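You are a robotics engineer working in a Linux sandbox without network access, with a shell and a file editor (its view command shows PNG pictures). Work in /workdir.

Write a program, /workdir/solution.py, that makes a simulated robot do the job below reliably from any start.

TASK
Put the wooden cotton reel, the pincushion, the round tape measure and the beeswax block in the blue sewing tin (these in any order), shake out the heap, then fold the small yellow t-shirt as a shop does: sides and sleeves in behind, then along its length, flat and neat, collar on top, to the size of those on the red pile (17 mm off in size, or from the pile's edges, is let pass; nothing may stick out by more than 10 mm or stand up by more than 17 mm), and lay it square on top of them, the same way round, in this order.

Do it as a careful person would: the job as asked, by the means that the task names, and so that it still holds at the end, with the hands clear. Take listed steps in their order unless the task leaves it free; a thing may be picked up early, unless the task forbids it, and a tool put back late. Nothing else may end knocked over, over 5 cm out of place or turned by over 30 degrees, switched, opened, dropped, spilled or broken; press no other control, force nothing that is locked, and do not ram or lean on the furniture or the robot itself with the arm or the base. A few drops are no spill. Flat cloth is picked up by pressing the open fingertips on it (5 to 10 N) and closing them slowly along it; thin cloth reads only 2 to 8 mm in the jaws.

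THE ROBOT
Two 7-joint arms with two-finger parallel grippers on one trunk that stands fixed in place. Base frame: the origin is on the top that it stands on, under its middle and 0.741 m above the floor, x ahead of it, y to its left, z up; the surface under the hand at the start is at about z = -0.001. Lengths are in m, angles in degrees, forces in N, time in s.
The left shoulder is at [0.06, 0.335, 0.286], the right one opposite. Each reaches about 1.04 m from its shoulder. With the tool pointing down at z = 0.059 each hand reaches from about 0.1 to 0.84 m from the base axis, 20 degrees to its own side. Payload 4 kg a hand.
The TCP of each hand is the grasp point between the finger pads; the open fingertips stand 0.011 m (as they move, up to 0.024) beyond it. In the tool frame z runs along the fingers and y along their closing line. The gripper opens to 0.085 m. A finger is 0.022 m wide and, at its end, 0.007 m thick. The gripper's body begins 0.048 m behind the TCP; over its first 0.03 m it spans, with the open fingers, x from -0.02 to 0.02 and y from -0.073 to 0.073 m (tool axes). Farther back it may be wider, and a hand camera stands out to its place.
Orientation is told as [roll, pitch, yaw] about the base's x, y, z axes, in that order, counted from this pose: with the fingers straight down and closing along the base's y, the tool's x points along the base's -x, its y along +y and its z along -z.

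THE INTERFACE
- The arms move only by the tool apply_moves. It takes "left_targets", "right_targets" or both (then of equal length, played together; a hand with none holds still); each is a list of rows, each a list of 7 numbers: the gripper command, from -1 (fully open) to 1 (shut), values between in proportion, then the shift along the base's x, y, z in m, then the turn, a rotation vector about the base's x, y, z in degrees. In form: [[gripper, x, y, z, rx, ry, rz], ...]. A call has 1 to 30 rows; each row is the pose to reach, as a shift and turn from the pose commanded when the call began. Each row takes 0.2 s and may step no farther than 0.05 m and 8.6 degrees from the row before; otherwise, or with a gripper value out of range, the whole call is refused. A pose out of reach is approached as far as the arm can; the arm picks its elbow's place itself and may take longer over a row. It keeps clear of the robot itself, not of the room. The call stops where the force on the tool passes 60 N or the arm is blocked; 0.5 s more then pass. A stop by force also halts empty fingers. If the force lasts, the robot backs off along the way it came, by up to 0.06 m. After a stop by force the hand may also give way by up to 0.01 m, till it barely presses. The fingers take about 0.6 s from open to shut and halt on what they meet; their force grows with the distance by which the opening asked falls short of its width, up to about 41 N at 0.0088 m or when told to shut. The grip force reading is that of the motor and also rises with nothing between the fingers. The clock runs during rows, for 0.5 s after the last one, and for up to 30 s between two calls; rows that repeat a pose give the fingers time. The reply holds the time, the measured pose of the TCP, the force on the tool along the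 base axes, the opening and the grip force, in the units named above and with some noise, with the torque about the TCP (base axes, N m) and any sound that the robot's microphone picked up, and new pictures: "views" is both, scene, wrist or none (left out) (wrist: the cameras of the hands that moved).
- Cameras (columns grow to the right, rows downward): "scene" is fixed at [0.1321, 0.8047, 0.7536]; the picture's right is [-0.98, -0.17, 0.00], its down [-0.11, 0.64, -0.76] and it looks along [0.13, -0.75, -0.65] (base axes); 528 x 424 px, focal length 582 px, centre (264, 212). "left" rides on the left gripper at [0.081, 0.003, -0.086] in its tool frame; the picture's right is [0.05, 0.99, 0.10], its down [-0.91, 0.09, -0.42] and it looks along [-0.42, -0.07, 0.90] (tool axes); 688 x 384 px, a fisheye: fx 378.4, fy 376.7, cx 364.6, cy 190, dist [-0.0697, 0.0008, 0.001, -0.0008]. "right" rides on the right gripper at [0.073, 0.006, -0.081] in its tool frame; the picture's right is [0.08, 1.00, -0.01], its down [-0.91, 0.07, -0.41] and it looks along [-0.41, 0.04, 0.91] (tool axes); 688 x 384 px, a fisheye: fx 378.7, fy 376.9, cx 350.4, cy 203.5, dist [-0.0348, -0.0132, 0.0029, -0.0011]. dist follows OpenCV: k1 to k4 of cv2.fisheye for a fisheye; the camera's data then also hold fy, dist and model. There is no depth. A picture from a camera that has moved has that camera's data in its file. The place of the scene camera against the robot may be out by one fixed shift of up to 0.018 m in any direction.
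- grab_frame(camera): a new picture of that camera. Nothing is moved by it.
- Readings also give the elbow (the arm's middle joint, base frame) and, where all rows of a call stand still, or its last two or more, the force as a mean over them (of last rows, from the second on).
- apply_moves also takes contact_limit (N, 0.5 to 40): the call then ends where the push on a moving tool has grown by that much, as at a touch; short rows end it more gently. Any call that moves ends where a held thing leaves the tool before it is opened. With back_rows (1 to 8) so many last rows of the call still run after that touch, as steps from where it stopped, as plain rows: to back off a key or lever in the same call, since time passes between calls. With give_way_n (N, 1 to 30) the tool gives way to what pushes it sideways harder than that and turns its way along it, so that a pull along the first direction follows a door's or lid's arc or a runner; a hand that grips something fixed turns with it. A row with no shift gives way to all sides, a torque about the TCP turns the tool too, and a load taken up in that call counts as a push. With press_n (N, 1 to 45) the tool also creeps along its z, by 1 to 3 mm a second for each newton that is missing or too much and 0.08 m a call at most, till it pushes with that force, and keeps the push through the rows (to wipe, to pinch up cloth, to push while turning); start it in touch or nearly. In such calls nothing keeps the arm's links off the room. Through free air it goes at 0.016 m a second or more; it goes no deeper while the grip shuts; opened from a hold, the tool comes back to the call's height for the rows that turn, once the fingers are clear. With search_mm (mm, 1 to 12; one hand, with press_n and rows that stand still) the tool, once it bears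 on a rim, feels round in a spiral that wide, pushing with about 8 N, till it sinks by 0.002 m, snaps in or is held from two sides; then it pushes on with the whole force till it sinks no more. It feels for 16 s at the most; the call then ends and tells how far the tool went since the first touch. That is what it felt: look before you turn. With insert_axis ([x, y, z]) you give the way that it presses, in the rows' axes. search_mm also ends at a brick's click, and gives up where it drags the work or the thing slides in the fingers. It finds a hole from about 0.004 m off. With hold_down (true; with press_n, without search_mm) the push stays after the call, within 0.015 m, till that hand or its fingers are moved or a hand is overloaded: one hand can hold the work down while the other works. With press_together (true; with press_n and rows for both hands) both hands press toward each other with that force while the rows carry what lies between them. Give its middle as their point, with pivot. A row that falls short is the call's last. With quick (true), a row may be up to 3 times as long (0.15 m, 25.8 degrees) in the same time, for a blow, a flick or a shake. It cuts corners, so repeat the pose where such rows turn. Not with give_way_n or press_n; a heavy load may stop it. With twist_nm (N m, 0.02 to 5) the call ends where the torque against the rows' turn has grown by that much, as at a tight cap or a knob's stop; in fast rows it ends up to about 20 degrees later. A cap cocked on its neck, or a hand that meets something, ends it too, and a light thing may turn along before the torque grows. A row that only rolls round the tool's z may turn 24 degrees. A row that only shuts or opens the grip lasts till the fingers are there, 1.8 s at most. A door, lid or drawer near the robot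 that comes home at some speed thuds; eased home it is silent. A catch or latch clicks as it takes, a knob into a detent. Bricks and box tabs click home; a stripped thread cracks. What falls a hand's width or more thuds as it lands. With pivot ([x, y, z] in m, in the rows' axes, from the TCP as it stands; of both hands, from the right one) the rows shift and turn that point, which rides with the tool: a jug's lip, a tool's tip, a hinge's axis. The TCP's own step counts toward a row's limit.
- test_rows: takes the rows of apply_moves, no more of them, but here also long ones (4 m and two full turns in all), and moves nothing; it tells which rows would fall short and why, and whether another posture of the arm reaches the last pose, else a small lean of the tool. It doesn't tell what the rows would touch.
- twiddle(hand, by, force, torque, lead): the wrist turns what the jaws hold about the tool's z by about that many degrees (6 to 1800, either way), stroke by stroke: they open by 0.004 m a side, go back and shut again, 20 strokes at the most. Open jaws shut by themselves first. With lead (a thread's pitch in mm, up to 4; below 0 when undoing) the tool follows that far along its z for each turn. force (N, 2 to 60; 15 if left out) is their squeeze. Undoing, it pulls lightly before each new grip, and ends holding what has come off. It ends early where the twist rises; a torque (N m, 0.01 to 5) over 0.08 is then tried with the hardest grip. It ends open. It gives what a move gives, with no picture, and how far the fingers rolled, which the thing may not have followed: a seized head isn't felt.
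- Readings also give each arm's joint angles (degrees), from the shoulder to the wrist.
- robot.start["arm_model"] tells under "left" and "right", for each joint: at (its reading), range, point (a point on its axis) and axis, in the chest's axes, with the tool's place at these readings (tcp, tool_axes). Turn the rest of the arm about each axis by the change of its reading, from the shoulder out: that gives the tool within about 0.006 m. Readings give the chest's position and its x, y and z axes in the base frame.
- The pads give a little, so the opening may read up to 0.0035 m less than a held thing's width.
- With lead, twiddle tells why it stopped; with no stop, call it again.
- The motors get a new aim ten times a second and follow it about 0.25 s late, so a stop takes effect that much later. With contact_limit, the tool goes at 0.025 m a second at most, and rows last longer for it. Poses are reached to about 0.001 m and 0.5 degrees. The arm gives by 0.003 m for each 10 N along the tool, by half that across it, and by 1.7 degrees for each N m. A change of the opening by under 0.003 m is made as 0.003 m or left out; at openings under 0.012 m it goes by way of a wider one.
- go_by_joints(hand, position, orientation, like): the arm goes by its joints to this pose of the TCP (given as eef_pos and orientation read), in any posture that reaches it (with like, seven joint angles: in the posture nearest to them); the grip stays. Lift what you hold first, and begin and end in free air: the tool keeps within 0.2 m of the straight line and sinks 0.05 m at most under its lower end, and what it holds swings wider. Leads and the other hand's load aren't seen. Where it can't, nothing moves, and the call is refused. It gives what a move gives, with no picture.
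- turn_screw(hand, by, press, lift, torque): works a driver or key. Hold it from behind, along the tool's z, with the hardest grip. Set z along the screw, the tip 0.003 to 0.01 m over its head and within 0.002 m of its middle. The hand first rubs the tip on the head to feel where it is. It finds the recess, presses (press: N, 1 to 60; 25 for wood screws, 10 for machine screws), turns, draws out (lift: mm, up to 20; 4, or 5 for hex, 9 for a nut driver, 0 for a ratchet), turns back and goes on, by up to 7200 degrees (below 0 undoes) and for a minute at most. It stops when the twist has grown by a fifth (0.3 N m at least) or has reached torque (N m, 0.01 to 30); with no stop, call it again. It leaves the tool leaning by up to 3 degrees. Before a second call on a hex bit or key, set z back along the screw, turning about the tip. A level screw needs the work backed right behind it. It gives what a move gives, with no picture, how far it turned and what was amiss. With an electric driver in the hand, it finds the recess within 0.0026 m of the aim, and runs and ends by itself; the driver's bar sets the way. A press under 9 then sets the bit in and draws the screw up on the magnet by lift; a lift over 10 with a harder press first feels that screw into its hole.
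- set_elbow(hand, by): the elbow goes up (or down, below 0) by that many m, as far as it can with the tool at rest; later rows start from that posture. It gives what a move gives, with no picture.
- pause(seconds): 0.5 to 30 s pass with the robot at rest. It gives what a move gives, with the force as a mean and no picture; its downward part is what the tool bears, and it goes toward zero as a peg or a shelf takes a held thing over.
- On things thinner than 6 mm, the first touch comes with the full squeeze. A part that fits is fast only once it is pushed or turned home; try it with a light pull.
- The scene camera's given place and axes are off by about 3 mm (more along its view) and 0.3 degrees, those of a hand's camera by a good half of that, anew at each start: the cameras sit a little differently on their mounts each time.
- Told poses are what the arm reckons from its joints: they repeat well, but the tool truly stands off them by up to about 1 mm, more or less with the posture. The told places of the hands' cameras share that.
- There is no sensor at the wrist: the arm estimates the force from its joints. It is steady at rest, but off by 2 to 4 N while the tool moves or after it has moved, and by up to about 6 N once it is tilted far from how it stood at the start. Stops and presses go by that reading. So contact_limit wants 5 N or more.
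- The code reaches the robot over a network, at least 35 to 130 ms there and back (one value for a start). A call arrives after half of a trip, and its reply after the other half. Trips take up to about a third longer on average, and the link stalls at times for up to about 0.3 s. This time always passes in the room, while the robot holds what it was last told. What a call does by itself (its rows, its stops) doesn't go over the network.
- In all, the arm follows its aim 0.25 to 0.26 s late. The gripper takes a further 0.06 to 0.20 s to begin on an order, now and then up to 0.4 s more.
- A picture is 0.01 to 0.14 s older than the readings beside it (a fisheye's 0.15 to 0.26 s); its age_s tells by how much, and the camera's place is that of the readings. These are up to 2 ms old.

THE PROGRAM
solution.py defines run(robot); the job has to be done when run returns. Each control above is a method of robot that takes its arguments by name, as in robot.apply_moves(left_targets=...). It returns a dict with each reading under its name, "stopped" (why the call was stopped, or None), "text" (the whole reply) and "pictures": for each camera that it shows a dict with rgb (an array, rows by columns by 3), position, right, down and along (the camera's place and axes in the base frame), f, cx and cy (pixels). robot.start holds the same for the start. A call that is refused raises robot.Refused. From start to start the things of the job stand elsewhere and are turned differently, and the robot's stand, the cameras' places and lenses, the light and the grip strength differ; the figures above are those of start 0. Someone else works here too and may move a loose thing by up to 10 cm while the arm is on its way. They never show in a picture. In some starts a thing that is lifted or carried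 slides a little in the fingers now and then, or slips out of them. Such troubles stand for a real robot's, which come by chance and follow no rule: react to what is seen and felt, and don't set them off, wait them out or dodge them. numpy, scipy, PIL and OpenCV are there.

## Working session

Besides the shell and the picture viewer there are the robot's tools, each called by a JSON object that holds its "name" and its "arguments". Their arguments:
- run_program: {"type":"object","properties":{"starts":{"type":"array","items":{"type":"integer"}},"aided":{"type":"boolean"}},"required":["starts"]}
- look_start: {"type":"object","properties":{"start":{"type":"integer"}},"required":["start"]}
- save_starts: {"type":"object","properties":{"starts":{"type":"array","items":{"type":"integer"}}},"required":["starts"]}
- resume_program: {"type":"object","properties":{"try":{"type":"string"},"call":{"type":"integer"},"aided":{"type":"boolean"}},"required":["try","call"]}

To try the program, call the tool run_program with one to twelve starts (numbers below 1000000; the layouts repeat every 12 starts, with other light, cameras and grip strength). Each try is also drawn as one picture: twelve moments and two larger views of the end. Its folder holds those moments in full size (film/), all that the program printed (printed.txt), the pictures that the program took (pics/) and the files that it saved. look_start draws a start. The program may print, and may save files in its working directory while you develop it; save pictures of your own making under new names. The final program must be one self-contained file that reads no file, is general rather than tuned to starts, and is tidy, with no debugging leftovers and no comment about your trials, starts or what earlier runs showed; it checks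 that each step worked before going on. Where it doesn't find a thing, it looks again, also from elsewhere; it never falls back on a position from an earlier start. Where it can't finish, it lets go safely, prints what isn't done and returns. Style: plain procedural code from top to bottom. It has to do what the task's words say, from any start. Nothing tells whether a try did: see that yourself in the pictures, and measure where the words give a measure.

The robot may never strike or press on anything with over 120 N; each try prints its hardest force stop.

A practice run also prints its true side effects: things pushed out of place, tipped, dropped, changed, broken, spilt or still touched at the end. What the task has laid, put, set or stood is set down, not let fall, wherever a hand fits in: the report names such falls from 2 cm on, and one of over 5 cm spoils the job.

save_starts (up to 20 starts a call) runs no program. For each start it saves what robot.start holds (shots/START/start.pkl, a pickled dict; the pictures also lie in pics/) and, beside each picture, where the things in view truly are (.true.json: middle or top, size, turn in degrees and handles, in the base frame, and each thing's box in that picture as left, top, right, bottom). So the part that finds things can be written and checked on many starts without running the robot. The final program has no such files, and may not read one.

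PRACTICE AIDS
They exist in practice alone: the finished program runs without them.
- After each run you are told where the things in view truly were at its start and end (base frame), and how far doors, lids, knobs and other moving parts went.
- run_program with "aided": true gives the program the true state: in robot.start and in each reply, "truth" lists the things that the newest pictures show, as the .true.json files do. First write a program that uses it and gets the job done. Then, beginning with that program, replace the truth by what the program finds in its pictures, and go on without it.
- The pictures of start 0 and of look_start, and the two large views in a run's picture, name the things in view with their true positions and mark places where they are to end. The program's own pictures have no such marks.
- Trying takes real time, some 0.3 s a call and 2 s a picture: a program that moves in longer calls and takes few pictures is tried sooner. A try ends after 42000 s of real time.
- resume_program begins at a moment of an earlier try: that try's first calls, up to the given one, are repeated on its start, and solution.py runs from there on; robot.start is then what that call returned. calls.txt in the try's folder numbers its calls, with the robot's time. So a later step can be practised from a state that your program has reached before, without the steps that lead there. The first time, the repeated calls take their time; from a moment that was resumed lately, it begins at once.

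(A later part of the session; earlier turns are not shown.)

```bash
cd /workdir && cat dev/z_dev.py dev/z_exp.py dev/e_dry.py dev/ed.py dev/off.py; cat dev/t.sh dev/g.sh dev/l.sh; cat /tmp/ac2.py
```

```text
# ======== development harness
import builtins, pickle, time, traceback
np.set_printoptions(precision=3, suppress=True, linewidth=200)
DEV = dict(n=0, shots=[], log=[], t0=time.time(), cpu=time.process_time())
def log(*a):
    with open('out.txt', 'a') as f: builtins.print(*a, file=f)
def keep():
    DEV.setdefault('states', {})[DEV['n']] = pickle.dumps({k: v for k, v in st.items() if k not in ('robot', 'now', 'arm')})
_command = command
def command(name, **arguments):
    t = time.time(); t0 = st['now']['t']; cpu = time.process_time() - DEV['cpu']
    r = _command(name, **arguments)
    DEV['n'] += 1; DEV['cpu'] = time.process_time()
    hands = [h for h in HANDS if h + '_targets' in arguments or arguments.get('hand') == h]
    s = f"[{DEV['n']}] {name[:5]} {time.time()-t:.0f}s t {r['t']} +{r['t']-t0:.1f}" + (f' cpu {cpu:.1f}' if cpu > 0.5 else '')
    for h in hands: s += f" | {h[0]} {pose(h)[0]} lean {np.degrees(np.arccos(min(1,-pose(h)[1][2,2]))):.0f} gap {r[h+'_finger_gap']} F {r[h+'_ft_force']} q {[round(x) for x in r[h+'_joint angles']]}"
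    log(s)
    for l in r['text'].split('\n'):
        if l and not l.startswith(('t:', 'left_', 'right_', 'chest', 'left joints allow', 'right joints allow', 'truth', 'hardest', 'stops so')): log('    !!', l[:200])
    return r
def snap(*cams, tag=''):
    for c in cams:
        r = st['robot'].grab_frame(camera=c)
        DEV['n'] += 1
        DEV['shots'].append(dict(r['pictures'][c], cam=c, tag=tag, call=DEV['n'], truth=r.get('truth'), gap=dict(st['gap']), reading={k: v for k, v in st['now'].items() if k not in ('pictures', 'text', 'truth')}))
        tr = [x for x in r.get('truth') or [] if 'yellow' in x['name']]
        if tr: DEV['shirt'] = tr[0]
        log(f"[{DEV['n']}] snap#{len(DEV['shots'])-1} {c} {tag}", *[f"top {x['top_z']} open {x['lies_open']} own {x['own_corners']} neck {x['neck']}" for x in tr[:1] if c == cams[-1]])
    return DEV['shots'][-1]
def look(hand):
    p = snap(hand); p['hidden'] = robot_in(p, hand); return p
_view = view
def view(points, *args, **options):
    ps = _view(points, *args, **options)
    for p in ps: p.update(group=DEV['n'], mid=points.mean(0), level=max(0.008, points[0, 2] - st['table_z']))
    return ps
def dev_finish():
    pickle.dump(DEV['shots'], open('shots.pkl', 'wb'))
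    pickle.dump({k: v for k, v in st.items() if k not in ('robot', 'now')}, open('st.pkl', 'wb'))
    log('real total', round(time.time() - DEV['t0']))
def run(robot):
    st.update(robot=robot, now=robot.start, boxes={})
    st['gap'] = {h: (0.0 if jaw(h) < 0.02 else jaw(h)) for h in HANDS}
    read_arms(robot.start if 'arm_model' in robot.start else ARM0)
    read_cameras(robot.start if robot.start['t'] == 0 else {'pictures': {h: snap(h) for h in HANDS}})
    try: main()
    except Exception: log(traceback.format_exc())
    finally: dev_finish()
def why(best):
    for hand, q in best['q'].items():
        b = arm_balls(hand, q); o = arm_balls(OTHER[hand], best['q'][OTHER[hand]]) if OTHER[hand] in best['q'] else arm_balls(OTHER[hand], joints(OTHER[hand]))[:5]
        miss = length(kinematics(hand, q)[0] - [p for p, _ in best['path'][hand]])
        for k, (s, g, og, jr) in enumerate(zip(strain(hand, q, miss < 0.002, o), room_gap(b), ball_gap(b, o), joint_room(hand, q))):
            if s > 8: log(f'why {hand[0]}{k}/{len(q)} s {s:.0f} room {g:.3f} other {og:.3f} joint {jr:.0f} miss {miss[k]:.3f}', q[k].round().astype(int), best['path'][hand][k][0])
def layout(i, zt):
    global A
    st.update(table=np.array(LAY[i][0]), table_z=zt); A = st['table'][2] - 90
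    st['boxes'] = {k.replace('folded red t-shirt', 'pile'): (np.array(f), s) for k, (f, s) in LAY[i][1].items() if k not in ('mending board', 'blue sewing tin')}
    st['board'] = np.array(LAY[i][1]['mending board'][0]); st['tin'] = np.array(LAY[i][1]['blue sewing tin'][0]) + [0, 0, 90]
def T(u, v, h=0): return out_of(st['table'], (u, v), h)
def go(hand, p, axes, slack=0):
    begin(plan({hand: [(p, axes, slack)]}, True))
def own(i):
    s = DEV['shirt']; return np.array((s['own_corners'] + [s['neck']])[i])
def true_things(frame=None):
    st.setdefault('things', {})
    for p in view(patch(st['board'], (-0.15, -0.1), (0.15, 0.1), 0.02) if frame is None else patch(frame, (-0.1, -0.1), (0.1, 0.1), 0.02), heights=(0.33, 0.42), most=1):
        for t in p['truth']:
            for name in SIZES:
                if name in t['name']: st['things'][name] = np.r_[t['centre'][:2], t['yaw']]
            if t['name'] == 'blue sewing tin': st['tin'] = np.r_[t['centre'][:2], t['yaw'] + 90]
            if t['name'] == 'mending board': st['board'] = np.r_[t['centre'][:2], t['yaw']]
def observe(target, balls):
    eyes = np.array([T(u, v, h) for u in np.arange(0.3, 0.8, 0.05) for v in np.arange(0.2, 0.8, 0.05) for h in (0.15, 0.22, 0.3)])
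    d = target - eyes
    axes = np.array([tool(bearing(x), np.degrees(np.arccos(-unit(x)[2])) + 12, bearing(x)) for x in d])
    q, there = postures('right', eyes, axes, 0)
    cost = strain('right', q, there, balls) + 20 * np.abs(length(d) - 0.3) + BARRED * (ball_gap(arm_balls('right', q)[:, 6:], balls) < 0.04)
    cost += np.abs(q - joints('right')).max(1) / 40
    for i in np.argsort(cost)[:12]:
        if go_to_posture('right', q[i]): log('cost observer', cost[i], into(st['table'], eyes[i])); break
def measure(pile, hand='left', top=0.06):
    ps = view(patch(pile, (-0.16, -0.15), (0.16, 0.15), top), heights=(0.42, 0.5), most=1); hand = ps[0]['cam']
    tip, axes = pose(hand)
    for k in (1, 0):
        ways = [plan({hand: [(*pose(hand), 0), (tip + d * unit(axes[:, k] * [1, 1, 0]), axes, 0)]}) for d in (0.08, -0.08)]
        move({hand: cheapest(ways)['path'][hand][1:]}, rest=1); ps.append(look(hand))
    for p in ps: p.update(group=-DEV['n'], mid=at(pile), level=top)
    return ps
print = log
def traced(name, show=lambda r: ''):
    f = globals()[name]
    def g(*a, **k):
        r = f(*a, **k); log('##', name, 'call', DEV['n'], show(r)); keep(); return r
    globals()[name] = g
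_begin = begin
def begin(best):
    if best['cost'] > 40: log('cost', round(best['cost']), traceback.extract_stack()[-4].name); why(best)
    try: _begin(best)
    except Failed: log('goal', {h: (q[0], best['path'][h][0][0]) for h, q in best['q'].items()}, [joints(h) for h in HANDS]); raise
_overlap = overlap
def overlap(a, b): r = _overlap(a, b); log('## overlap', round(r, 2)); return r
def finish_measure():
    with contextlib.suppress(Exception): measure(st['pile'])
if 'DRY' in globals():
    SEEN = pickle.load(open('/workdir/dev/seen.pkl', 'rb'))
    def survey():
        n, zt = which(); st.update(SEEN[n % 12]); mind_lamp(-0.011); [view(patch(st['table'], (a, 0.1), (a + 0.675, 0.68), 0.04), heights=(0.45, 0.55, 0.62), most=2, enough=0.88) for a in (0.05, 0.725)]; feel_table(); st['table_z'] = {31: -0.01, 23: -0.01}.get(n, zt); mind_lamp(st['table_z'])
    def see_things(): see_tin(st['board']); st['things'] = {}
    def fill_tin(): see_things()
    def see_tin(near): st['tin'] = near if near is not st['board'] else st['tin']; view(patch(near, (-0.14, -0.11), (0.14, 0.11), 0.02), (0.36, 0.42), enough=0.9)
    def place_tin(*a): return True
    def follow_pile(ways=0): st['pile'][:] = shifted(st['pile'], P.pop('drawn', 0))
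    P['drawn'] = -0.025
    def see_pile(): view(patch(st['pile'], (-0.14, -0.12), (0.14, 0.12), PILE[2]), (0.4, 0.48), steep=4)
    FAKE = dict(take_tail=[np.array([[-50, 50], [-50, -50], [60, 0]]) / 1000], lay_across=[ACROSS], spread=[OPEN], fold=[np.clip(OPEN, [-1, -0.092], 1), np.clip(OPEN, [-1, -0.092], [1, 0.092])], see_packet=[CORNERS * [0.9, 1], CORNERS, CORNERS])
    OFFS = [0, (0.036, 0.012, 4), (0, 0, 0)]; _draw = draw
    def draw(*a, **k): _draw(*a, **k); DEV['draws'] = DEV.get('draws', 0) + 1
    BULGES = [((0.08, -0.1), (0, 0.012)), ((-0.12, 0), (0.009, 0))]
    def bulge(o): return np.array(BULGES.pop() if BULGES else np.zeros((2, 2)))
    def print_shows(o): return len(FAKE['see_packet']) < 3
    def see_cloth(frame, points, height=0.004, heights=(0.42, 0.52, 0.6), rounds=3, steep=1):
        who = traceback.extract_stack()[-3].name
        o = into(frame, out_of(np.r_[st['heap'], st['table'][2] - 65], [(0.125, 0), (0, 0.08), (-0.09, 0.04), (-0.09, -0.04), (0, -0.08)]))
        if FAKE.get(who): o = FAKE[who].pop(0)
        elif who == 'see_packet': o = into(frame, out_of(shifted(st['pile'], *OFFS[min(DEV.get('draws', 0), 2)]), CORNERS))
        view(points, heights, enough=0.95, steep=steep); st['cloth'] = filled(o).astype(np.uint8); return outline_of(filled(o))
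def sub(f,a,b):
    f='/workdir/dev/'+f+'.py'; s=open(f).read(); assert a in s,(f,a); open(f,'w').write(s.replace(a,b))
def cut(f,a,b,new):
    f='/workdir/dev/'+f+'.py'; s=open(f).read(); i=s.index(a); j=s.index(b,i) if b else len(s); open(f,'w').write(s[:i]+new+s[j:])
"""offline access to the solution's functions"""
import sys,pickle,glob,os,json
from PIL import Image
for _f in ('a_motion','b_vision','c_room','d_things','e_cloth','f_pile','g_job','y_params'):
    if os.path.exists(f'/workdir/dev/{_f}.py'): exec(compile(open(f'/workdir/dev/{_f}.py').read(),f'/workdir/dev/{_f}.py','exec'))
np.set_printoptions(precision=3,suppress=True,linewidth=200)
_s=pickle.load(open('/workdir/shots/0/start.pkl','rb')); read_arms(_s)
def folder(r): return sorted(glob.glob('/workdir/runs/'+r.replace('.','_start')) or glob.glob(f'/workdir/runs/{r}*'))[-1]
def load(r):
    d=folder(r); s=pickle.load(open(d+'/st.pkl','rb')); s.pop('arm',None); s['boxes'].pop('tin',None); st.update(s)
    sh=pickle.load(open(d+'/shots.pkl','rb'))
    for p in sh:
        if p['cam']!='scene' and 'hidden' not in p:
            use(p); p['hidden']=robot_in(p,p['cam'])
    return sh
def use(p):
    st['now']=p['reading']; st['gap']=p.get('gap') or {h:jaw(h) for h in HANDS}
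def tiles(ims,cols=None,names=None):
    ims=[np.ascontiguousarray(i if i.ndim==3 else np.dstack([i]*3)).astype(np.uint8) for i in ims]
    for i,n in zip(ims,names or []): cv2.putText(i,str(n),(3,14),0,0.45,(255,255,255),1)
    cols=cols or min(len(ims),max(1,1600//ims[0].shape[1]))
    while len(ims)%cols: ims.append(0*ims[0])
    Image.fromarray(np.vstack([np.hstack(ims[k:k+cols]) for k in range(0,len(ims),cols)])).save('/workdir/pics/a.png')
def rgb_map(ps,frame,reach,h):
    return np.dstack([from_above(ps,lambda p:p['rgb'][...,i],frame,reach,h)[0] for i in range(3)]).astype(np.uint8)
def cloth_at(sh,call,frame,h=0.004,back=6):
    ps=[p for p in sh if call-back<=p['call']<=call]; use(ps[-1]); st['cloth'],known=cloth_map(ps,frame,h); return outline_of(st['cloth'])
_src=open('/workdir/dev/z_dev.py').read(); exec(_src[_src.index('def why'):]); log=print
import re
def groups_of(r):
    sh=load(r); groups=[]; cur=[]
    for l in open(folder(r)+'/out.txt'):
        if ' apply ' in l or l.startswith('## see_pile'): cur=[]
        m=re.search(r'snap#(\d+)',l)
        if m: cur.append(sh[int(m[1])])
        if l.startswith('## see_cloth') and cur: groups.append(cur); cur=[]
    return groups
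def shirt(ps): return [x for p in ps for x in p['truth'] or [] if 'yellow' in x['name']][0]
def T(u,v,h=0): return out_of(st['table'],(u,v),h)
#!/bin/bash
# troubles of a run
cd /workdir; for d in runs/$1_*; do echo "${d##*start}: $(cat $d/out.txt $d/printed.txt 2>/dev/null | grep -E "Trouble|Not done|^Done|Error|leant on" | sed 's/Trouble with folding the shirt onto the pile: //; s/the shirt //; s/ *!! //' | tr '\n' ';')"; done
#!/bin/bash
# g.sh RUN starts...: packet looks, tugs and pushes
r=$1; shift
for s in "$@"; do echo "== $s"; grep -E "^## (tug|see_packet|push |bulge|smooth_out|spread)|Trouble" /workdir/runs/${r}_start$s/out.txt | uniq | sed 's/array//g; s/np.float64//g; s/## //; s/ call//; s/[][(),]//g; s/  */ /g; s/see_packet/S/; s/Trouble with folding the shirt onto the pile:/T/; s/the shirt //; s/ 0\./ ./g; s/ -0\./ -./g' | tr '\n' ';' | cut -c1-1300; echo; done
#!/bin/bash
# l.sh run.start from to
awk -v a=$2 -v b=$3 '/^\[/{n=substr($1,2)+0} n>=a&&n<=b' runs/${1%%.*}_start${1##*.}/out.txt | grep -vE "snap|go_by|^why" | sed -E 's/ q \[[^]]*\]//g; s/ apply [0-9]+s t [0-9.]+//; s/ +/ /g; s/lean //g' | cut -c1-170
exec(open('/workdir/dev/off.py').read())
ims=[];names=[]
for d in sorted(glob.glob('/workdir/runs/04[89]_*')+glob.glob('/workdir/runs/050_*')):
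    r=os.path.basename(d).replace('_start','.')
    if 'still tangled' not in open(d+'/out.txt').read() and 'face up' not in open(d+'/out.txt').read(): continue
    try: sh=load(r)
    except Exception: continue
    cur=[];last=None
    for l in open(d+'/out.txt'):
        if ' apply ' in l: cur=[]
        m=re.search(r'snap#(\d+)',l)
        if m: cur.append(sh[int(m[1])])
        if 'still tangled' in l or 'face up' in l:
            ps=cur; use(ps[-1]); fr=st['across']; st['cloth'],_=cloth_map(ps,fr,0.008); o=outline_of(st['cloth'])
            try: t=shirt(ps)
            except Exception: continue
            oc=into(fr,np.array(t['own_corners']+[t['neck']]))
            def nm(p): k=length(oc-p).argmin(); return f'{k}({1000*length(oc[k]-p):.0f})'
            like=[overlap(into(best_fit(o,S,24),o),S) for S in (ACROSS,ACROSS*[1,-1])]
            print(r,ps[-1]['call'],l.split()[-1],np.round(like,2),'print',int(print_shows(o)),'area %.3f'%area(o),*[f'{w}:'+nm(far_corner(fr,o,fr[2]+w)) for w in (100,45,0,-45,-70,-100)])
            CELL=0.003; im=np.ascontiguousarray(rgb_map(ps,fr,0.3,0.008)[::-1,::-1])
            for k,c in enumerate(((0.3-oc[:,::-1])/CELL).astype(int)): cv2.putText(im,str(k),(int(c[0])-4,int(c[1])+4),0,0.4,(0,0,255),1)
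            CELL=0.002; ims.append(im); names.append(f'{r} {ps[-1]["call"]}')
tiles(ims,8,names)
```

```bash
cd /workdir && cat dev/a_motion.py
```

```text
import contextlib
import itertools

import cv2
import numpy as np
from scipy import ndimage
from scipy.sparse import csgraph
from scipy.spatial.transform import Rotation

HANDS = ('left', 'right')
OTHER = {'left': 'right', 'right': 'left'}
UP = np.array([0.0, 0.0, 1.0])
WIDEST = 0.085                      # opening of the jaws
FINGER = 0.022                      # width of a finger
TIP = 0.024                         # from the TCP to the shut fingertips
WRIST = 0.31                        # from the wrist joint to the TCP
UPPER_ARM, FOREARM = 0.421, 0.314
TABLE = (1.45, 0.80)                # along the back wall, and out from it
SHELF_DEPTH, SHELF_HEIGHT = 0.34, 0.785
BRACKET_HEIGHT = 0.655
UNDER_LAMP = 0.712                  # how high above the table an elbow may be below the shelf's front
BARRED = 1000.0                     # the cost of what can't be done

st = {}                             # the robot, its newest readings and what has been found
chance = np.random.default_rng(0)   # for the search of ways through the joints


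class Failed(Exception):
    """A step could not be done."""


def expect(true, trouble):
    if not true:
        raise Failed(trouble)


# ---------------------------------------------------------------- geometry

def length(v):
    return np.linalg.norm(v, axis=-1)


def unit(v):
    return np.asarray(v, float) / (np.linalg.norm(v, axis=-1, keepdims=True) + 1e-12)


def heading(degrees):
    a = np.radians(degrees)
    return np.stack([np.cos(a), np.sin(a), 0 * a], -1)


def bearing(v):
    return np.degrees(np.arctan2(v[..., 1], v[..., 0]))


def wrap(degrees, period=360.0):
    return (degrees + period / 2) % period - period / 2


def at(point, height=0.0):
    """The place at this height above the table."""
    return np.array([point[0], point[1], st['table_z'] + height])


def turn(vector):
    return Rotation.from_rotvec(vector, degrees=True).as_matrix()


def turn_between(first, second):
    return Rotation.from_matrix(second @ first.T).as_rotvec(degrees=True)


def tool(facing, lean=0.0, toward=0.0):
    """Tool axes: fingers down with the camera on the side `facing`, then leant to point `toward`."""
    return turn(lean * heading(toward - 90)) @ np.column_stack([heading(facing), heading(facing - 90), -UP])


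def into(frame, points):
    """Points of the base frame as seen from a frame (x, y, yaw) on the table."""
    return (np.asarray(points)[..., :2] - frame[:2]) @ heading(frame[2] + np.array([0, 90]))[:, :2].T


def out_of(frame, points, height=0.0):
    """Points given in a frame (x, y, yaw) on the table, as places in the base frame."""
    return at(frame, height) + np.asarray(points, float) @ heading(frame[2] + np.array([0, 90]))


def placed(frames, points):
    """Where points given in a frame lie, for any number of frames."""
    x, y = heading(frames[..., None, 2])[..., :2], heading(frames[..., None, 2] + 90)[..., :2]
    return frames[..., None, :2] + points[:, :1] * x + points[:, 1:] * y


def shifted(frame, x, y=0.0, yaw=0.0):
    return np.r_[out_of(frame, (x, y))[:2], frame[2] + yaw]


def lattice(low, high, count=8):
    return np.reshape(np.stack(np.meshgrid(*np.linspace(low, high, count).T), -1), (-1, 2))


def patch(frame, low, high, height=0.0):
    """Places that cover a rectangle given in a frame."""
    return out_of(frame, lattice(low, high), height)


def footprint(size, count=8):
    """So many places along each side of a rectangle."""
    corners = np.array([(1, 1), (-1, 1), (-1, -1), (1, -1)]) * size[:2] / 2
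    return np.linspace(corners, np.roll(corners, 1, 0), count, endpoint=False).reshape(-1, 2)


def beside(frame, size, points):
    """How far points lie outside a rectangle; below zero inside it."""
    out = np.abs(into(frame, points)) - np.array(size[:2]) / 2
    return length(np.maximum(out, 0)) + np.minimum(out.max(-1), 0)


def lack(value, wanted, scale):
    """A cost that grows as a value falls short of what is wanted."""
    return (np.maximum(wanted - value, 0) / scale) ** 2


# ---------------------------------------------------------------- the arms' model

def pose(hand):
    """The place of the fingertips and the tool's axes."""
    axes = Rotation.from_euler('xyz', st['now'][hand + '_orientation'], degrees=True).as_matrix() @ tool(180)
    return st['now'][hand + '_eef_pos'] + TIP * axes[:, 2], axes


def joints(hand):
    return np.array(st['now'][hand + '_joint angles'], float)


def holds(hand):
    return st['gap'][hand] == 0


def shoulder(hand):
    return st['arm'][hand]['shoulder']


def read_arms(start):
    st['arm'] = {}
    for hand in HANDS:
        arm = st['arm'][hand] = {key: np.array(value, float) for key, value in start['arm_model'][hand].items()}
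        points = np.vstack([arm['point'], arm['tcp'] + TIP * arm['tool_axes'][2]]) + start['chest position']
        arm.update(foot=points[0], link=np.diff(points, axis=0), shoulder=np.r_[points[0, :2], points[1, 2]],
                   side=0, stoop=-90, cross=np.cross(np.eye(3), unit(arm['axis'])[:, None]))


def mind_lamp(table_z):
    """Where an upright upper arm would touch the lamp, keep it stooped to the side on which it is."""
    for hand, arm in st['arm'].items():
        headroom = (table_z + UNDER_LAMP - shoulder(hand)[2]) / UPPER_ARM
        if headroom < 0.998 and into(st['table'], shoulder(hand))[1] < SHELF_DEPTH + 0.12:
            arm.update(side=np.sign(joints(hand)[1]), stoop=np.degrees(np.arccos(headroom)))
        else:
            arm.update(side=0, stoop=-90)


def kinematics(hand, q):
    """Fingertips, tool axes, and a point and the direction of each joint's axis, for any number of postures."""
    arm = st['arm'][hand]
    a = np.radians(q - arm['at'])[..., None, None]
    turns = np.eye(3) + np.sin(a) * arm['cross'] + (1 - np.cos(a)) * (arm['cross'] @ arm['cross'])
    for i in range(1, 7):
        turns[..., i, :, :] = turns[..., i - 1, :, :] @ turns[..., i, :, :]
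    links = (turns @ arm['link'][..., None])[..., 0]
    ends = arm['foot'] + np.cumsum(links, -2)
    return ends[..., 6, :], turns[..., 6, :, :] @ arm['tool_axes'].T, ends - links, (turns @ arm['axis'][..., None])[..., 0]


def settle(hand, q, tip, axes, free=np.ones(7)):
    """Joint angles for poses by the least change from q, as the arm finds them, and whether they get there."""
    for _ in range(9):
        now, now_axes, points, directions = kinematics(hand, q)
        spin = axes @ np.swapaxes(now_axes, -1, -2)
        error = np.concatenate([tip - now, 0.5 * (spin - np.swapaxes(spin, -1, -2))[..., [2, 0, 1], [1, 2, 0]]], -1)
        there = (np.abs(error).max(-1) < 0.001) & (np.trace(spin, axis1=-1, axis2=-2) > 2)
        if there.all():
            break
        columns = np.concatenate([np.cross(directions, now[..., None, :] - points), directions], -1) * free[:, None]
        square = np.swapaxes(columns, -1, -2) @ columns + 1e-5 * np.eye(6)
        change = np.degrees(columns @ np.linalg.solve(square, error[..., None]))[..., 0]
        q = q + change * np.minimum(1, 25 / (np.abs(change).max(-1, keepdims=True) + 1e-9))
    return q, there


def postures(hand, tip, axes, twist):
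    """Elbow-up joint angles for a row of poses, with the upper arm twisted as given, and whether they get there."""
    wrist = tip - (TIP + WRIST) * axes[:, :, 2] - shoulder(hand)
    span = np.clip(length(wrist), 0.2, 0.73)
    lift = np.arccos((UPPER_ARM ** 2 + span ** 2 - FOREARM ** 2) / (2 * UPPER_ARM * span))
    q = np.zeros((len(axes), 7))
    q[:, 0] = bearing(wrist) * st['arm'][hand]['axis'][0, 2]
    q[:, 1] = np.degrees(np.arccos(unit(wrist)[:, 2]) - lift)
    q[:, 3] = np.degrees(np.arccos((span ** 2 - UPPER_ARM ** 2 - FOREARM ** 2) / (2 * UPPER_ARM * FOREARM)))
    _, straight, _, directions = kinematics(hand, q)
    m = np.swapaxes(straight, 1, 2) @ axes
    angles = np.degrees([np.arctan2(m[:, 1, 2], m[:, 0, 2]), np.arccos(np.clip(m[:, 2, 2], -1, 1)), np.arctan2(m[:, 2, 1], -m[:, 2, 0])]).T
    angles = np.where(np.abs(angles[:, :1]) > 110, wrap(angles * [1, -1, 1] + [180, 0, 180]), angles)
    q[:, 4:] = angles * np.sign((directions[:, 4:] @ straight)[:, [0, 1, 2], [2, 1, 2]])
    for part in (0.5, 1):
        q[:, 2] = part * twist
        q, there = settle(hand, q, tip, axes, free=np.array([1, 1, 0, 1, 1, 1, 1]))
    q = np.where(st['arm'][hand]['side'] * q[:, 1:2] < 0, q * [1, -1, 1, 1, 1, 1, 1] + [180, 0, 180, 0, 0, 0, 0], q)
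    return wrap(q), there


def joint_room(hand, q):
    """Degrees to the nearest end of a joint, to a nearly straight elbow or to the lamp."""
    arm = st['arm'][hand]
    ends = np.minimum(q - arm['range'][:, 0], arm['range'][:, 1] - q).min(-1)
    return np.minimum.reduce([ends, np.abs(q[..., 3]) - 10, arm['side'] * q[..., 1] - arm['stoop']])


def arm_balls(hand, q):
    """The arm as balls (x, y, z, radius): pedestal, upper arm, forearm, hand and fingers."""
    tip, axes, points, _ = kinematics(hand, q)
    top, elbow, wrist, gap = shoulder(hand), points[..., 3:4, :], points[..., 5:6, :], st['gap'][hand]
    parts = [(0, 0, -0.274, 0.045), (0, 0, -0.224, 0.042), (0, 0, -0.174, 0.042), (0, 0, -0.129, 0.042),
             (0.055, 0.02, -0.184, 0.03), (0.055, -0.02, -0.184, 0.03), (0.083, 0, -0.117, 0.024), (-0.045, 0, -0.144, 0.02)]
    for side in (-1, 1):
        parts += [(0, side * (0.035 + 0.22 * gap), -0.09, 0.02), (0, side * (0.015 + gap / 2), -0.052, 0.016),
                  (0, side * (0.004 + gap / 2), -0.019, 0.011)]
    parts = np.array(parts)
    centres = np.concatenate([top + 0 * elbow - np.array([0.25, 0.19, 0.13, 0.07, 0])[:, None] * UP,
                              top + np.linspace(0.2, 1, 5)[:, None] * (elbow - top),
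                              elbow + np.linspace(0.25, 1, 4)[:, None] * (wrist - elbow),
                              tip[..., None, :] + parts[:, :3] @ np.swapaxes(axes, -1, -2)], -2)
    radii = np.r_[[0.05] * 4, 0.068, 0.058, 0.05, 0.05, 0.055, 0.062, 0.054, 0.046, 0.045, 0.052, parts[:, 3]]
    return np.concatenate([centres, radii[:, None] + 0 * centres[..., :1]], -1)


def ball_gap(some, others):
    a, b = some[..., :3], others[..., :3]
    squares = (a * a).sum(-1)[..., None] + (b * b).sum(-1)[..., None, :] - 2 * a @ np.swapaxes(b, -1, -2)
    return (np.sqrt(np.abs(squares)) - some[..., None, 3] - others[..., None, :, 3]).min((-1, -2))


MAST = np.array([(0, 0, 0.03, 0.055), (0.025, 0, 0.09, 0.038), (-0.05, 0, 0.105, 0.035), (-0.085, 0, 0.11, 0.035)]
                + [(-0.005 - 0.2 * z, 0, 0.11 + z, 0.02) for z in np.arange(0.03, 0.9, 0.03)])


def room_gap(balls):
    """The least distance of an arm from the walls, the shelf, the table, what stands on it and its own pedestal."""
    moving = balls[..., 5:, :]
    along, out = np.moveaxis(into(st['table'], moving), -1, 0)
    height, radius = moving[..., 2] - st['table_z'], moving[..., 3]
    shelf = np.hypot(np.maximum(out - SHELF_DEPTH, 0), np.maximum(SHELF_HEIGHT - height, 0))
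    shelf[..., :6] += 0.02          # the elbow passes under it even at its highest
    strut = BRACKET_HEIGHT + (SHELF_HEIGHT - BRACKET_HEIGHT) * out / 0.28
    bracket = np.hypot(np.minimum(np.abs(along - 0.015), np.abs(along - TABLE[0] + 0.015)),
                       np.maximum.reduce([0.9 * (strut - height), out - 0.28, 0 * out]))
    gaps = [along, out, shelf, bracket]
    for frame, size in st['boxes'].values():
        gaps.append(np.hypot(np.maximum(beside(frame, size, moving), 0), np.maximum(height - size[2], 0)))
    return np.minimum.reduce([(np.minimum.reduce(gaps) - radius).min(-1), (height - radius)[..., :-6].min(-1),
                              ball_gap(moving, MAST), ball_gap(balls[..., 15:, :], balls[..., :7, :])])


# ---------------------------------------------------------------- planning

LEANS = np.array([np.zeros(3)] + [lean * heading(side) for lean in (8, 16, 25, 35, 46, 58, 72, 86) for side in range(0, 360, 30)])


def cut_up(paths, step, swing):
    """Each hand's waypoints (place, axes, a size) with so many put between that no step or turn is too large."""
    result = {hand: [path[0]] for hand, path in paths.items()}
    for k in range(1, max(map(len, paths.values()))):
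        legs = {hand: (result[hand][-1], path[min(k, len(path) - 1)]) for hand, path in paths.items()}
        turns = {hand: turn_between(a[1], b[1]) for hand, (a, b) in legs.items()}
        count = int(np.ceil(max(max(length(b[0] - a[0]) / step, length(turns[hand]) / swing, 1) for hand, (a, b) in legs.items())))
        for hand, (a, b) in legs.items():
            result[hand] += [(a[0] + f * (b[0] - a[0]), turn(f * turns[hand]) @ a[1], (1 - f) * abs(a[2]) + f * abs(b[2]))
                             for f in np.arange(1, count) / count] + [b]
    return result


def strain(hand, q, there, other):
    """The cost of postures: it grows near joint ends, near the room and near the other arm's balls."""
    balls = arm_balls(hand, q)
    gap, room = np.minimum(room_gap(balls), ball_gap(balls, other)), joint_room(hand, q)
    return lack(gap, 0.03, 0.01) + lack(room, 15, 6) + lack(np.abs(q[..., 5]), 20, 12) + BARRED * (~there | (gap < 0.004) | (room < 2.5))


def best_leans(hand, nodes, others, anew):
    """The cheapest way to lean one tool along its nodes (place, axes, lean allowed): cost, axes and postures.

    An allowance below zero keeps the closing line level, so that both fingertips touch together.
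    """
    layers = []
    for (tip, wanted, slack), other in zip(nodes, others):
        leans = LEANS[(length(LEANS) <= abs(slack) + 0.5) & ((slack > 0) | (np.abs(LEANS[:, 0]) < 0.1))]
        axes, own = wanted @ turn(leans), 2 * (length(leans) / max(abs(slack), 1)) ** 2
        if layers:
            swing = length(layers[-1][0][:, None, :, 2] - axes[:, :, 2])
            total = cost[:, None] + 8 * swing ** 2 + (swing / 0.45) ** 6
            back = total.argmin(0)
            q, there = settle(hand, layers[-1][1][back], tip, axes)
            cost = total.min(0) + own + strain(hand, q, there, other) + (np.abs(q - layers[-1][1][back]).max(1) / 40) ** 4
        elif anew:
            twist = np.repeat([0, 25, -25, 55, -55], len(axes))
            axes, back = np.tile(axes, (5, 1, 1)), None
            q, there = postures(hand, tip, axes, twist)
            cost = np.tile(own, 5) + (twist / 60) ** 2 + strain(hand, q, there, other)
        else:
            axes, q, back, cost = pose(hand)[1][None], joints(hand)[None], None, np.zeros(1)
        layers.append((axes, q, back))
    best, chosen = cost.argmin(), []
    for axes, q, back in layers[::-1]:
        chosen.insert(0, (axes[best], q[best]))
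        best = None if back is None else back[best]
    return cost.min(), [axes for axes, _ in chosen], np.array([q for _, q in chosen])


def plan(paths, anew=False):
    """Leans and postures for waypoints (place, axes, lean allowed); `anew` leaves the first posture free."""
    nodes = cut_up(paths, 0.09, 30)
    count = len(next(iter(nodes.values())))
    balls = {hand: [arm_balls(hand, joints(hand))[:5 if hand in paths or anew and not holds(hand) else None]] * count
             for hand in HANDS}
    result = {'cost': {}, 'path': {}, 'q': {}}
    for hand in list(paths) * len(paths):
        result['cost'][hand], axes, result['q'][hand] = best_leans(hand, nodes[hand], balls[OTHER[hand]], anew)
        result['path'][hand] = [(node[0] + FINGER / 2 * abs(a[2, 0]) * UP, a) for node, a in zip(nodes[hand], axes)]
        balls[hand] = arm_balls(hand, result['q'][hand])
    halfway = [arm_balls(hand, (q[1:] + q[:-1]) / 2) for hand, q in result['q'].items()]
    crossing = len(halfway) == 2 and (ball_gap(*halfway) < 0).any()
    return dict(result, cost=sum(result['cost'].values()) + BARRED * crossing)


def cheapest(plans, good=0):
    """The cheapest of some plans, or the first that is good enough."""
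    best = {'cost': np.inf}
    for one in plans:
        best = min(best, one, key=lambda one: one['cost'])
        if best['cost'] < good:
            break
    return best


def dearer(one, by):
    return dict(one, cost=one['cost'] + by)


def half_turned(path):
    return [(tip, axes * [-1, -1, 1], slack) for tip, axes, slack in path]


def plan_either_way(paths, gap):
    """The best plan from a free posture for jaws open this wide, with each tool as given or half a turn round."""
    gaps, st['gap'] = st['gap'], dict(st['gap'], **dict.fromkeys(paths, gap))
    choices = [[(plan({hand: way}, True)['cost'], hand, way) for way in (path, half_turned(path))] for hand, path in paths.items()]
    best = {'cost': np.inf}
    for choice in sorted(itertools.product(*choices), key=lambda choice: sum(c[0] for c in choice)):
        if sum(c[0] for c in choice) < best['cost'] - 1:
            best = cheapest([best, plan({hand: way for _, hand, way in choice}, True)])
    st['gap'] = gaps
    return dict(best, gap=gap)


# ---------------------------------------------------------------- moving

def command(name, **arguments):
    try:
        st['now'] = getattr(st['robot'], name)(**arguments)
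    except st['robot'].Refused as refusal:
        raise Failed('a move is refused: %s' % refusal) from refusal
    return st['now']


def jaw(hand):
    return st['now'][hand + '_finger_gap']


def grip_value(gap):
    return float(np.clip(1 - 2 * gap / WIDEST, -1, 1))


def check_rows(rows):
    """Refuse rows in which an arm would fall short or come to touch something."""
    balls = {hand: arm_balls(hand, joints(hand)) for hand in HANDS}
    for hand in rows:
        angles = [joints(hand)]
        for tip, axes, _ in rows[hand][1:]:
            q, there = settle(hand, angles[-1], tip, axes)
            if not there or joint_room(hand, q) < -2:
                raise Failed('the %s arm does not reach' % hand)
            angles.append(q)
        balls[hand] = arm_balls(hand, np.array(angles))
    gaps = np.minimum.reduce([room_gap(balls[hand]) for hand in rows] + [ball_gap(*balls.values())])
    if gaps.min() < min(0, gaps[0]) - 0.004:
        raise Failed('an arm has no room for its move')


def move(paths, pace=0.045, rest=0, **options):
    """Go along waypoints (fingertips, axes, opening; None keeps one), `pace` metres a row; False if stopped."""
    full = {}
    for hand, path in paths.items():
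        full[hand] = [(*pose(hand), st['gap'][hand])]
        for given in path:
            full[hand].append(tuple(old if new is None else new for old, new in zip(full[hand][-1], (*given, None, None))))
    rows = cut_up(full, pace, 24 if options.get('quick') else 8)
    check_rows(rows)
    rows = {hand: [(tip - TIP * axes[:, 2], axes, gap) for tip, axes, gap in row + row[-1:] * rest] for hand, row in rows.items()}
    for first in range(0, len(next(iter(rows.values()))) - 1, 30):
        targets = {}
        for hand, row in rows.items():
            (origin, origin_axes, _), *part = row[first:first + 31]
            targets[hand + '_targets'] = [[grip_value(gap), *(p - origin), *turn_between(origin_axes, axes)] for p, axes, gap in part]
            st['gap'][hand] = float(part[-1][2])
        if command('apply_moves', **targets, **options)['stopped']:
            return False
    return True


def upright(hand):
    """The tool's axes without its lean."""
    axes = pose(hand)[1]
    return turn(unit(np.cross(axes[:, 2], -UP)) * np.degrees(np.arccos(np.clip(-axes[2, 2], -1, 1)))) @ axes


def carry(paths, **options):
    """Go along waypoints (fingertips, axes, lean allowed), leaning the tools as the arms need."""
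    best = plan({hand: [(pose(hand)[0], upright(hand), 90)] + path for hand, path in paths.items()})
    return move({hand: path[1:] for hand, path in best['path'].items()}, **options)


def follow(paths, pace=0.045):
    """Go along planned waypoints, with other leans if the arms have come to stand otherwise than planned."""
    try:
        return move(paths, pace)
    except Failed:
        return carry({hand: [(*waypoint, 35) for waypoint in path] for hand, path in paths.items()}, pace=pace)


def joint_line(first, second):
    return np.linspace(first, second, 3 + int(np.abs(second - first)[:6].max() / 4 + abs(second - first)[6] / 20))[1:-1]


def is_free(hand, q, other, floor):
    """Which postures keep the least gap and the hand's least height given in `floor`."""
    balls = arm_balls(hand, q)
    return (np.minimum(room_gap(balls), ball_gap(balls, other)) >= floor[0]) & ((balls[:, 13:, 2] - balls[:, 13:, 3]).min(1) >= floor[1])


def drawn_in(hand, q, less=0):
    """A posture with the forearm pointing about as in q and the hand close to the pedestal, or some degrees less so."""
    toward = q[0] - q[2]
    twist = np.copysign(135, q[2] - toward) * (st['arm'][hand]['side'] > 0)
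    return np.array([np.clip(toward + twist, -170, 170), 20 if twist else less - 18, twist, 120, -twist / 9, 78 - less, q[6]])


def joint_route(hand, goal):
    """Postures that lead to the goal by straight lines in the joints; None if no way is found."""
    now = joints(hand)
    other = arm_balls(OTHER[hand], joints(OTHER[hand]))
    ends = arm_balls(hand, np.array([now, goal]))
    if min(ball_gap(ends[1], other), room_gap(ends[1]), joint_room(hand, goal)) < 0:
        return None
    floor = (min(0.014, room_gap(ends).min(), ball_gap(ends, other).min()) - 0.002,
             min(st['table_z'] + 0.14, (ends[:, 13:, 2] - ends[:, 13:, 3]).min()) - 0.01)
    spread = np.linspace(4, 45, 240)[:, None] * [1, 0.6, 1, 0.6, 0.5, 0.6, 0.3]
    vias = now + np.clip(chance.uniform(-0.3, 1.3, (len(spread), 1)), 0, 1) * (goal - now) + chance.normal(0, spread)
    vias[:100:4] = [drawn_in(hand, via) for via in vias[:100:4]] + chance.normal(0, spread[:100:4])
    nodes = np.vstack([now, goal, vias[(joint_room(hand, vias) > 4) & is_free(hand, vias, other, floor)]])
    costs = np.abs(nodes[:, None] - nodes).max(2) + 15
    for _ in range(1500):
        route, onward = [0], csgraph.dijkstra(costs, indices=1, return_predecessors=True)[1]
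        if onward[0] < 0:
            break
        while route[-1] != 1 and is_free(hand, joint_line(nodes[route[-1]], nodes[onward[route[-1]]]), other, floor).all():
            route.append(onward[route[-1]])
        if route[-1] == 1:
            return list(nodes[route[1:]])
        blocked = [route[-1], onward[route[-1]]]
        costs[blocked] += 4
        costs[blocked, blocked[::-1]] = np.inf
    return None


def go_to_posture(hand, goal):
    """Take an empty hand through free air to these joint angles; False if no way is found."""
    route = joint_route(hand, goal) if np.abs(goal - joints(hand)).max() > 1 else []
    while route:
        tip, axes, _, _ = kinematics(hand, route[0])
        orientation = Rotation.from_matrix(axes @ tool(180).T).as_euler('xyz', degrees=True)
        try:
            command('go_by_joints', hand=hand, position=(tip - TIP * axes[:, 2]).tolist(),
                    orientation=orientation.tolist(), like=route[0].tolist())
        except Failed:
            if np.abs(route[0] - joints(hand)).max() < 15:
                return False
            route.insert(0, (route[0] + joints(hand)) / 2)
            continue
        if st['now']['stopped']:
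            raise Failed('the %s arm was stopped on its way' % hand)
        route.pop(0)
    return route is not None


def make_way(hand, balls):
    """Park an empty hand well clear of these balls, unless it is so already; False if no way is found."""
    if holds(hand) or ball_gap(arm_balls(hand, joints(hand))[6:], balls) > 0.035:
        return True
    side, far, high, twist = np.transpose([*itertools.product(range(-170, 171, 10), (0.23, 0.28, 0.35, 0.45), (0.17, 0.3),
                                                              (0, 45, -45) if st['arm'][hand]['side'] else (0,))])
    tips = at(shoulder(hand)) + far[:, None] * heading(side) + high[:, None] * UP
    q, there = postures(hand, tips, np.array([tool(s) for s in side]), twist)
    q[:, 6] = np.clip(joints(hand)[6], -150, 150)
    cost = (strain(hand, q, there, arm_balls(OTHER[hand], joints(OTHER[hand]))) + np.abs(q - joints(hand)).max(1) / 30
            + lack(ball_gap(arm_balls(hand, q)[:, 6:], balls), 0.08, 0.015))
    return any(go_to_posture(hand, q[i]) for i in np.argsort(cost)[:24:3] if cost[i] < BARRED)


def begin(best):
    """Take the empty hands to where a plan begins, and an idle hand out of its way."""
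    def arrive(hand):
        if hand in best['q']:
            return go_to_posture(hand, best['q'][hand][0])
        return make_way(hand, arm_balls(OTHER[hand], best['q'][OTHER[hand]]).reshape(-1, 4))

    expect(best['cost'] < BARRED, 'the arms do not reach')
    if any(st['gap'][hand] > best.get('gap', WIDEST) + 0.004 for hand in best['q']):
        move({hand: [(None, None, best['gap'])] for hand in best['q']})
    order = sorted(HANDS, key=lambda hand: hand in best['q'])
    for first, second in (order, order, order[::-1]) * 2:
        there = arrive(first)
        if arrive(second) and (there or arrive(first)):
            return
        for hand in (hand for hand in (second, first, second) if not holds(hand)):
            any(go_to_posture(hand, drawn_in(hand, joints(hand), less)) for less in (0, 10, 20))
    raise Failed('the arms find no way')
```

```bash
cd /workdir && cat dev/c_room.py; cat dev/mk.py; dev/t.sh 051
```

```text
# ---------------------------------------------------------------- finding things

BOARD = (0.29, 0.19, 0.011)         # sizes: length, width, height
TIN, TIN_FLOOR, TIN_FULL = (0.17, 0.14, 0.035), 0.004, 0.046
PILE = (0.22, 0.182, 0.042)
BASKET = (0.3, 0.23, 0.085)
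SIZES = {'pincushion': (0.048, 0.048, 0.04), 'tape measure': (0.05, 0.05, 0.018),
         'reel': (0.032, 0.032, 0.042), 'beeswax': (0.045, 0.028, 0.02)}

# How each thing looks from above: length, width, corner radius and height of its outline, and its colour.
LOOKS = {'board': (0.285, 0.185, 0, 0.011, not_table),
         'tin': (0.167, 0.137, 0.012, 0.033, blueness), 'pile': (0.206, 0.178, 0.012, 0.038, redness),
         'basket': (0.296, 0.226, 0.025, 0.075, not_table), 'pincushion': (0.048, 0.048, 0.024, 0.024, greenness),
         'tape measure': (0.05, 0.05, 0.025, 0.018, whiteness), 'reel': (0.032, 0.032, 0.016, 0.042, creaminess),
         'beeswax': (0.045, 0.028, 0.002, 0.02, creaminess)}
SURE = 0.72                         # the least score of a match that is believed


def level(points):
    """The height of the highest surface under some places: the table's, the board's or the pile's."""
    return max(size[2] * float(np.min(beside(st[name], size, points)) < 0) for name, size in (('board', BOARD), ('pile', PILE)))


def free_room(points, but=None):
    """How far places on the table lie from its edges, the robot's feet and what stands on it."""
    along, out = np.moveaxis(into(st['table'], points), -1, 0)
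    gaps = [along, out, TABLE[0] - along, TABLE[1] - out, length(points[..., :2]) - 0.05]
    gaps += [length(points[..., :2] - shoulder(hand)[:2]) - 0.055 for hand in HANDS]
    return np.min(gaps + [beside(*box, points) for name, box in st['boxes'].items() if name != but], 0)


def edge_directions(image, faint):
    """Cosine and sine of twice the direction of the edges in a map, fading where they are faint."""
    x, y = np.gradient(image, axis=(0, 1))
    return np.dstack([(x * x - y * y).sum(2), 2 * (x * y).sum(2)]) / ((x * x + y * y).sum(2, keepdims=True) + faint ** 2)


def template(name, yaw, cell):
    long, wide, corner, _, _ = LOOKS[name]
    out = (beside(np.array([0, 0, yaw]), (long - 2 * corner, wide - 2 * corner), grid(np.hypot(long, wide) / 2 + 2 * cell, cell)) - corner) / cell
    rim, inside, round_it = np.exp(-2 * out ** 2), out < 0, (out > 0) & (out < 0.1 * wide / cell)
    return np.dstack([edge_directions(out[..., None], 0.1) * rim[..., None] / rim.sum(),
                      0.6 * inside / inside.sum() - 0.4 * round_it / round_it.sum()]).astype(np.float32)


def find(pictures, name, near, reach, base=0.0, but=()):
    """The best match for a thing within reach of a place and outside some boxes: its frame and how good it is."""
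    long, wide, corner, height, colour = LOOKS[name]
    frame, cell = np.r_[near[:2], 0], max(long / 24, 0.002)
    yaws = np.arange(0, 180, 5.0) if 2 * corner < long else np.zeros(1)
    while True:
        half = np.hypot(long, wide) / 2 + 2 * cell
        points, total, weights = out_of(frame, grid(half + reach, cell), base + height), 0, 1e-4
        for picture in pictures:
            layers = np.dstack([np.log(picture['rgb'] + 40.0), np.clip(colour(picture), 0, 1)])
            values, weight = sample(picture, cv2.GaussianBlur(layers, (0, 0), np.clip(350 * cell, 1, 5)), points)
            weight = cv2.erode(weight, disc(1))[..., None]
            total, weights = total + weight * np.dstack([edge_directions(values[..., :3], 0.03 + 6 * min(cell, 0.01)), values[..., 3]]), weights + weight
        total[beside(shifted(st['table'], TABLE[0] / 2, TABLE[1] / 2), TABLE, points) > 0.02] = 0
        for box in but:
            total[beside(*box, points) < 0] = 0
        scores = np.array([cv2.matchTemplate((total / weights).astype(np.float32), template(name, yaw, cell), cv2.TM_CCORR) for yaw in yaws])
        k, *spot = np.unravel_index(scores.argmax(), scores.shape)
        frame = np.r_[out_of(frame, (np.array(spot) - (len(scores[k]) - 1) / 2) * cell)[:2], frame[2] + yaws[k]]
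        if cell < max(0.0011, long / 160):
            return frame, scores.max()
        reach, cell = 1.5 * cell, cell / 2.6
        yaws = np.degrees(2 * cell / long) * np.arange(-4, 5) if len(yaws) > 1 else yaws


def find_table(pictures):
    """The table's frame, in the corner of the two walls, from the edges of its green top."""
    rims = [np.zeros((0, 2))]
    for picture in pictures:
        red, green, blue = colours(picture)
        top = cv2.morphologyEx(((green > 1.13 * red) & (green > 1.08 * blue) & (green > 40)).astype(np.uint8), cv2.MORPH_OPEN, disc(2))
        contours, _ = cv2.findContours(top, cv2.RETR_EXTERNAL, cv2.CHAIN_APPROX_NONE)
        rims += [on_level(picture, contour[:, 0], 0)[:, :2] for contour in contours if cv2.contourArea(contour) > 3000]
    rim = np.vstack(rims)
    if len(rim) < 300:
        raise Failed('the table is not to be seen')
    angles = np.arange(-45, 45, 0.25)
    ahead = rim @ heading(angles)[:, :2].T
    at_wall = np.abs(ahead - np.percentile(ahead, 98, axis=0)) < 0.006
    best = at_wall.sum(0).argmax()
    left = heading(angles[best] + 90)
    right_wall = min(np.percentile(rim @ left[:2], 0.5) - 0.008, shoulder('right') @ left - 0.1)
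    corner = (np.median(ahead[at_wall[:, best], best]) + 0.008) * heading(angles[best]) + right_wall * left
    st['table'] = np.r_[corner[:2], angles[best] + 90]


def find_furnishings(pictures):
    """Find the board with the tin, the pile and the baskets; False if one of them is in doubt."""
    middle = out_of(st['table'], np.array(TABLE) / 2)
    st['tin'], tin = find(pictures, 'tin', middle, 0.7, BOARD[2])
    st['board'], board = find(pictures, 'board', st['tin'], 0.15)
    st['pile'], pile = find(pictures, 'pile', middle, 0.7, but=[(st['board'], BOARD)])
    st['boxes'], scores = {'pile': (st['pile'], PILE)}, [tin, board, pile]
    for name in ('one basket', 'other basket'):
        frame, score = find(pictures, 'basket', middle, 0.7, but=[(st['board'], BOARD), *st['boxes'].values()])
        st['boxes'][name] = (frame, BASKET)
        scores.append(score)
    return min(scores) > SURE


def feel_table():
    """Find the table's height by resting the fingertips on a bare place."""
    spots = patch(st['table'], (0.2, 0.14), (1.25, 0.38))
    off_board = beside(st['board'], BOARD, spots)
    spots = spots[np.argsort(lack(np.minimum(free_room(spots), off_board), 0.07, 0.03) + off_board)[:4]]
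    best = cheapest([plan({hand: [(spot + up * UP, upright(hand), slack) for up, slack in ((0.15, 25), (0.07, 8), (0, 0))]}, True)
                     for spot in spots for hand in HANDS])
    begin(best)
    (hand, (above, _, (spot, axes))), = best['path'].items()
    move({hand: [(spot + 0.016 * UP, axes, 0.02)]})
    for _ in range(8):
        before = pose(hand)[0][2]
        command('apply_moves', **{hand + '_targets': [[grip_value(0.02), 0, 0, 0, 0, 0, 0]] * 12}, press_n=7)
        if before - pose(hand)[0][2] < 0.002:
            st['table_z'] = pose(hand)[0][2]
            mind_lamp(st['table_z'])
            return move({hand: [above]})
    raise Failed('the table is not to be felt')


def survey():
    start = st['robot'].start
    pictures = [dict(start['pictures'][hand], hidden=robot_in(start['pictures'][hand], hand)) for hand in HANDS]
    find_table(pictures)
    mind_lamp(st['table_z'] - 0.007)
    for parts in (2, 4):
        for low, high in itertools.pairwise(np.linspace(0.05, TABLE[0] - 0.05, parts + 1)):
            points = patch(st['table'], (low, 0.1), (high, 0.68), 0.04)
            pictures += view(points, heights=(0.45, 0.55, 0.62), most=2, enough=0.88)
            find_table(pictures)
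        if find_furnishings(pictures):
            return feel_table()
    raise Failed('the tin, the pile or a basket is not to be seen')
import sys,pickle,glob,json,numpy as np,os
keys={}
if os.path.exists('dev/keys.pkl'): keys=pickle.load(open('dev/keys.pkl','rb'))
for f in glob.glob('shots/*/start.pkl'):
    n=int(f.split('/')[1])
    if n in [v[0] for v in keys.values()]: continue
    s=pickle.load(open(f,'rb'))
    zt=[t['foot_top_z'][0] for c in ('scene','left','right') for t in json.load(open(f'shots/{n}/pics/000_{c}.true.json'))['things'] if t['name']=='mending board'][0]
    keys[tuple(s['left_eef_pos'][:2])]=(n,zt)
pickle.dump(keys,open('dev/keys.pkl','wb'))
L=pickle.load(open('dev/layouts.pkl','rb'))
lay={i:([float(x) for x in B]+[float(a+90)],{k:(t['centre'][:2]+[t['yaw']],t['size'][:2]+[t['foot_top_z'][1]-T['mending board']['foot_top_z'][0]]) for k,t in T.items() if k in('mending board','blue sewing tin','dark willow basket','wicker basket','folded red t-shirt')}) for i,(a,B,u,v,T) in L.items()}
src=''.join(open(f).read() for f in sys.argv[1:])
src+=f"\nKEYS={keys!r}\nLAY={lay!r}\ndef which():\n    p=np.array(st['robot'].start['left_eef_pos'][:2]); return KEYS[min(KEYS,key=lambda k:np.abs(p-k).sum())]\n"
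s=pickle.load(open('shots/0/start.pkl','rb'))
src+=f"ARM0={ {k:s[k] for k in ('arm_model','chest position')}!r}\n"
open('solution.py','w').write(src); compile(src,'s','exec')
104: Done.;
36: the cloth left a hand;is still tangled;the cloth left a hand;is still tangled;the fingers find no cloth;does not lie open;Not done: folding onto the pile;
37: Done.;
38: does not lie open;Done.;
39: Trouble with filling the tin: not to be seen: pincushion;does not lie open;a side is not folded in straight;the cloth left a hand;is still tangled;is not of the size of the red ones;the yellow shirt is not to be seen;Not done: folding onto the pile;
41: the front of is not on top;is still tangled;is still tangled;is still tangled;is still tangled;is still tangled;Not done: folding onto the pile;
42: Done.;
45: Done.;
46: does not lie square on the pile;the fingers find no cloth;is still tangled;is still tangled;is still tangled;is still tangled;Not done: folding onto the pile;
47: Done.;
52: is not of the size of the red ones;the arms do not reach;is still tangled;is still tangled;is still tangled;is still tangled;Not done: folding onto the pile;
67: is not of the size of the red ones;the fingers find no cloth;the cloth left a hand;is still tangled;is still tangled;lies face up;Not done: folding onto the pile;
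```

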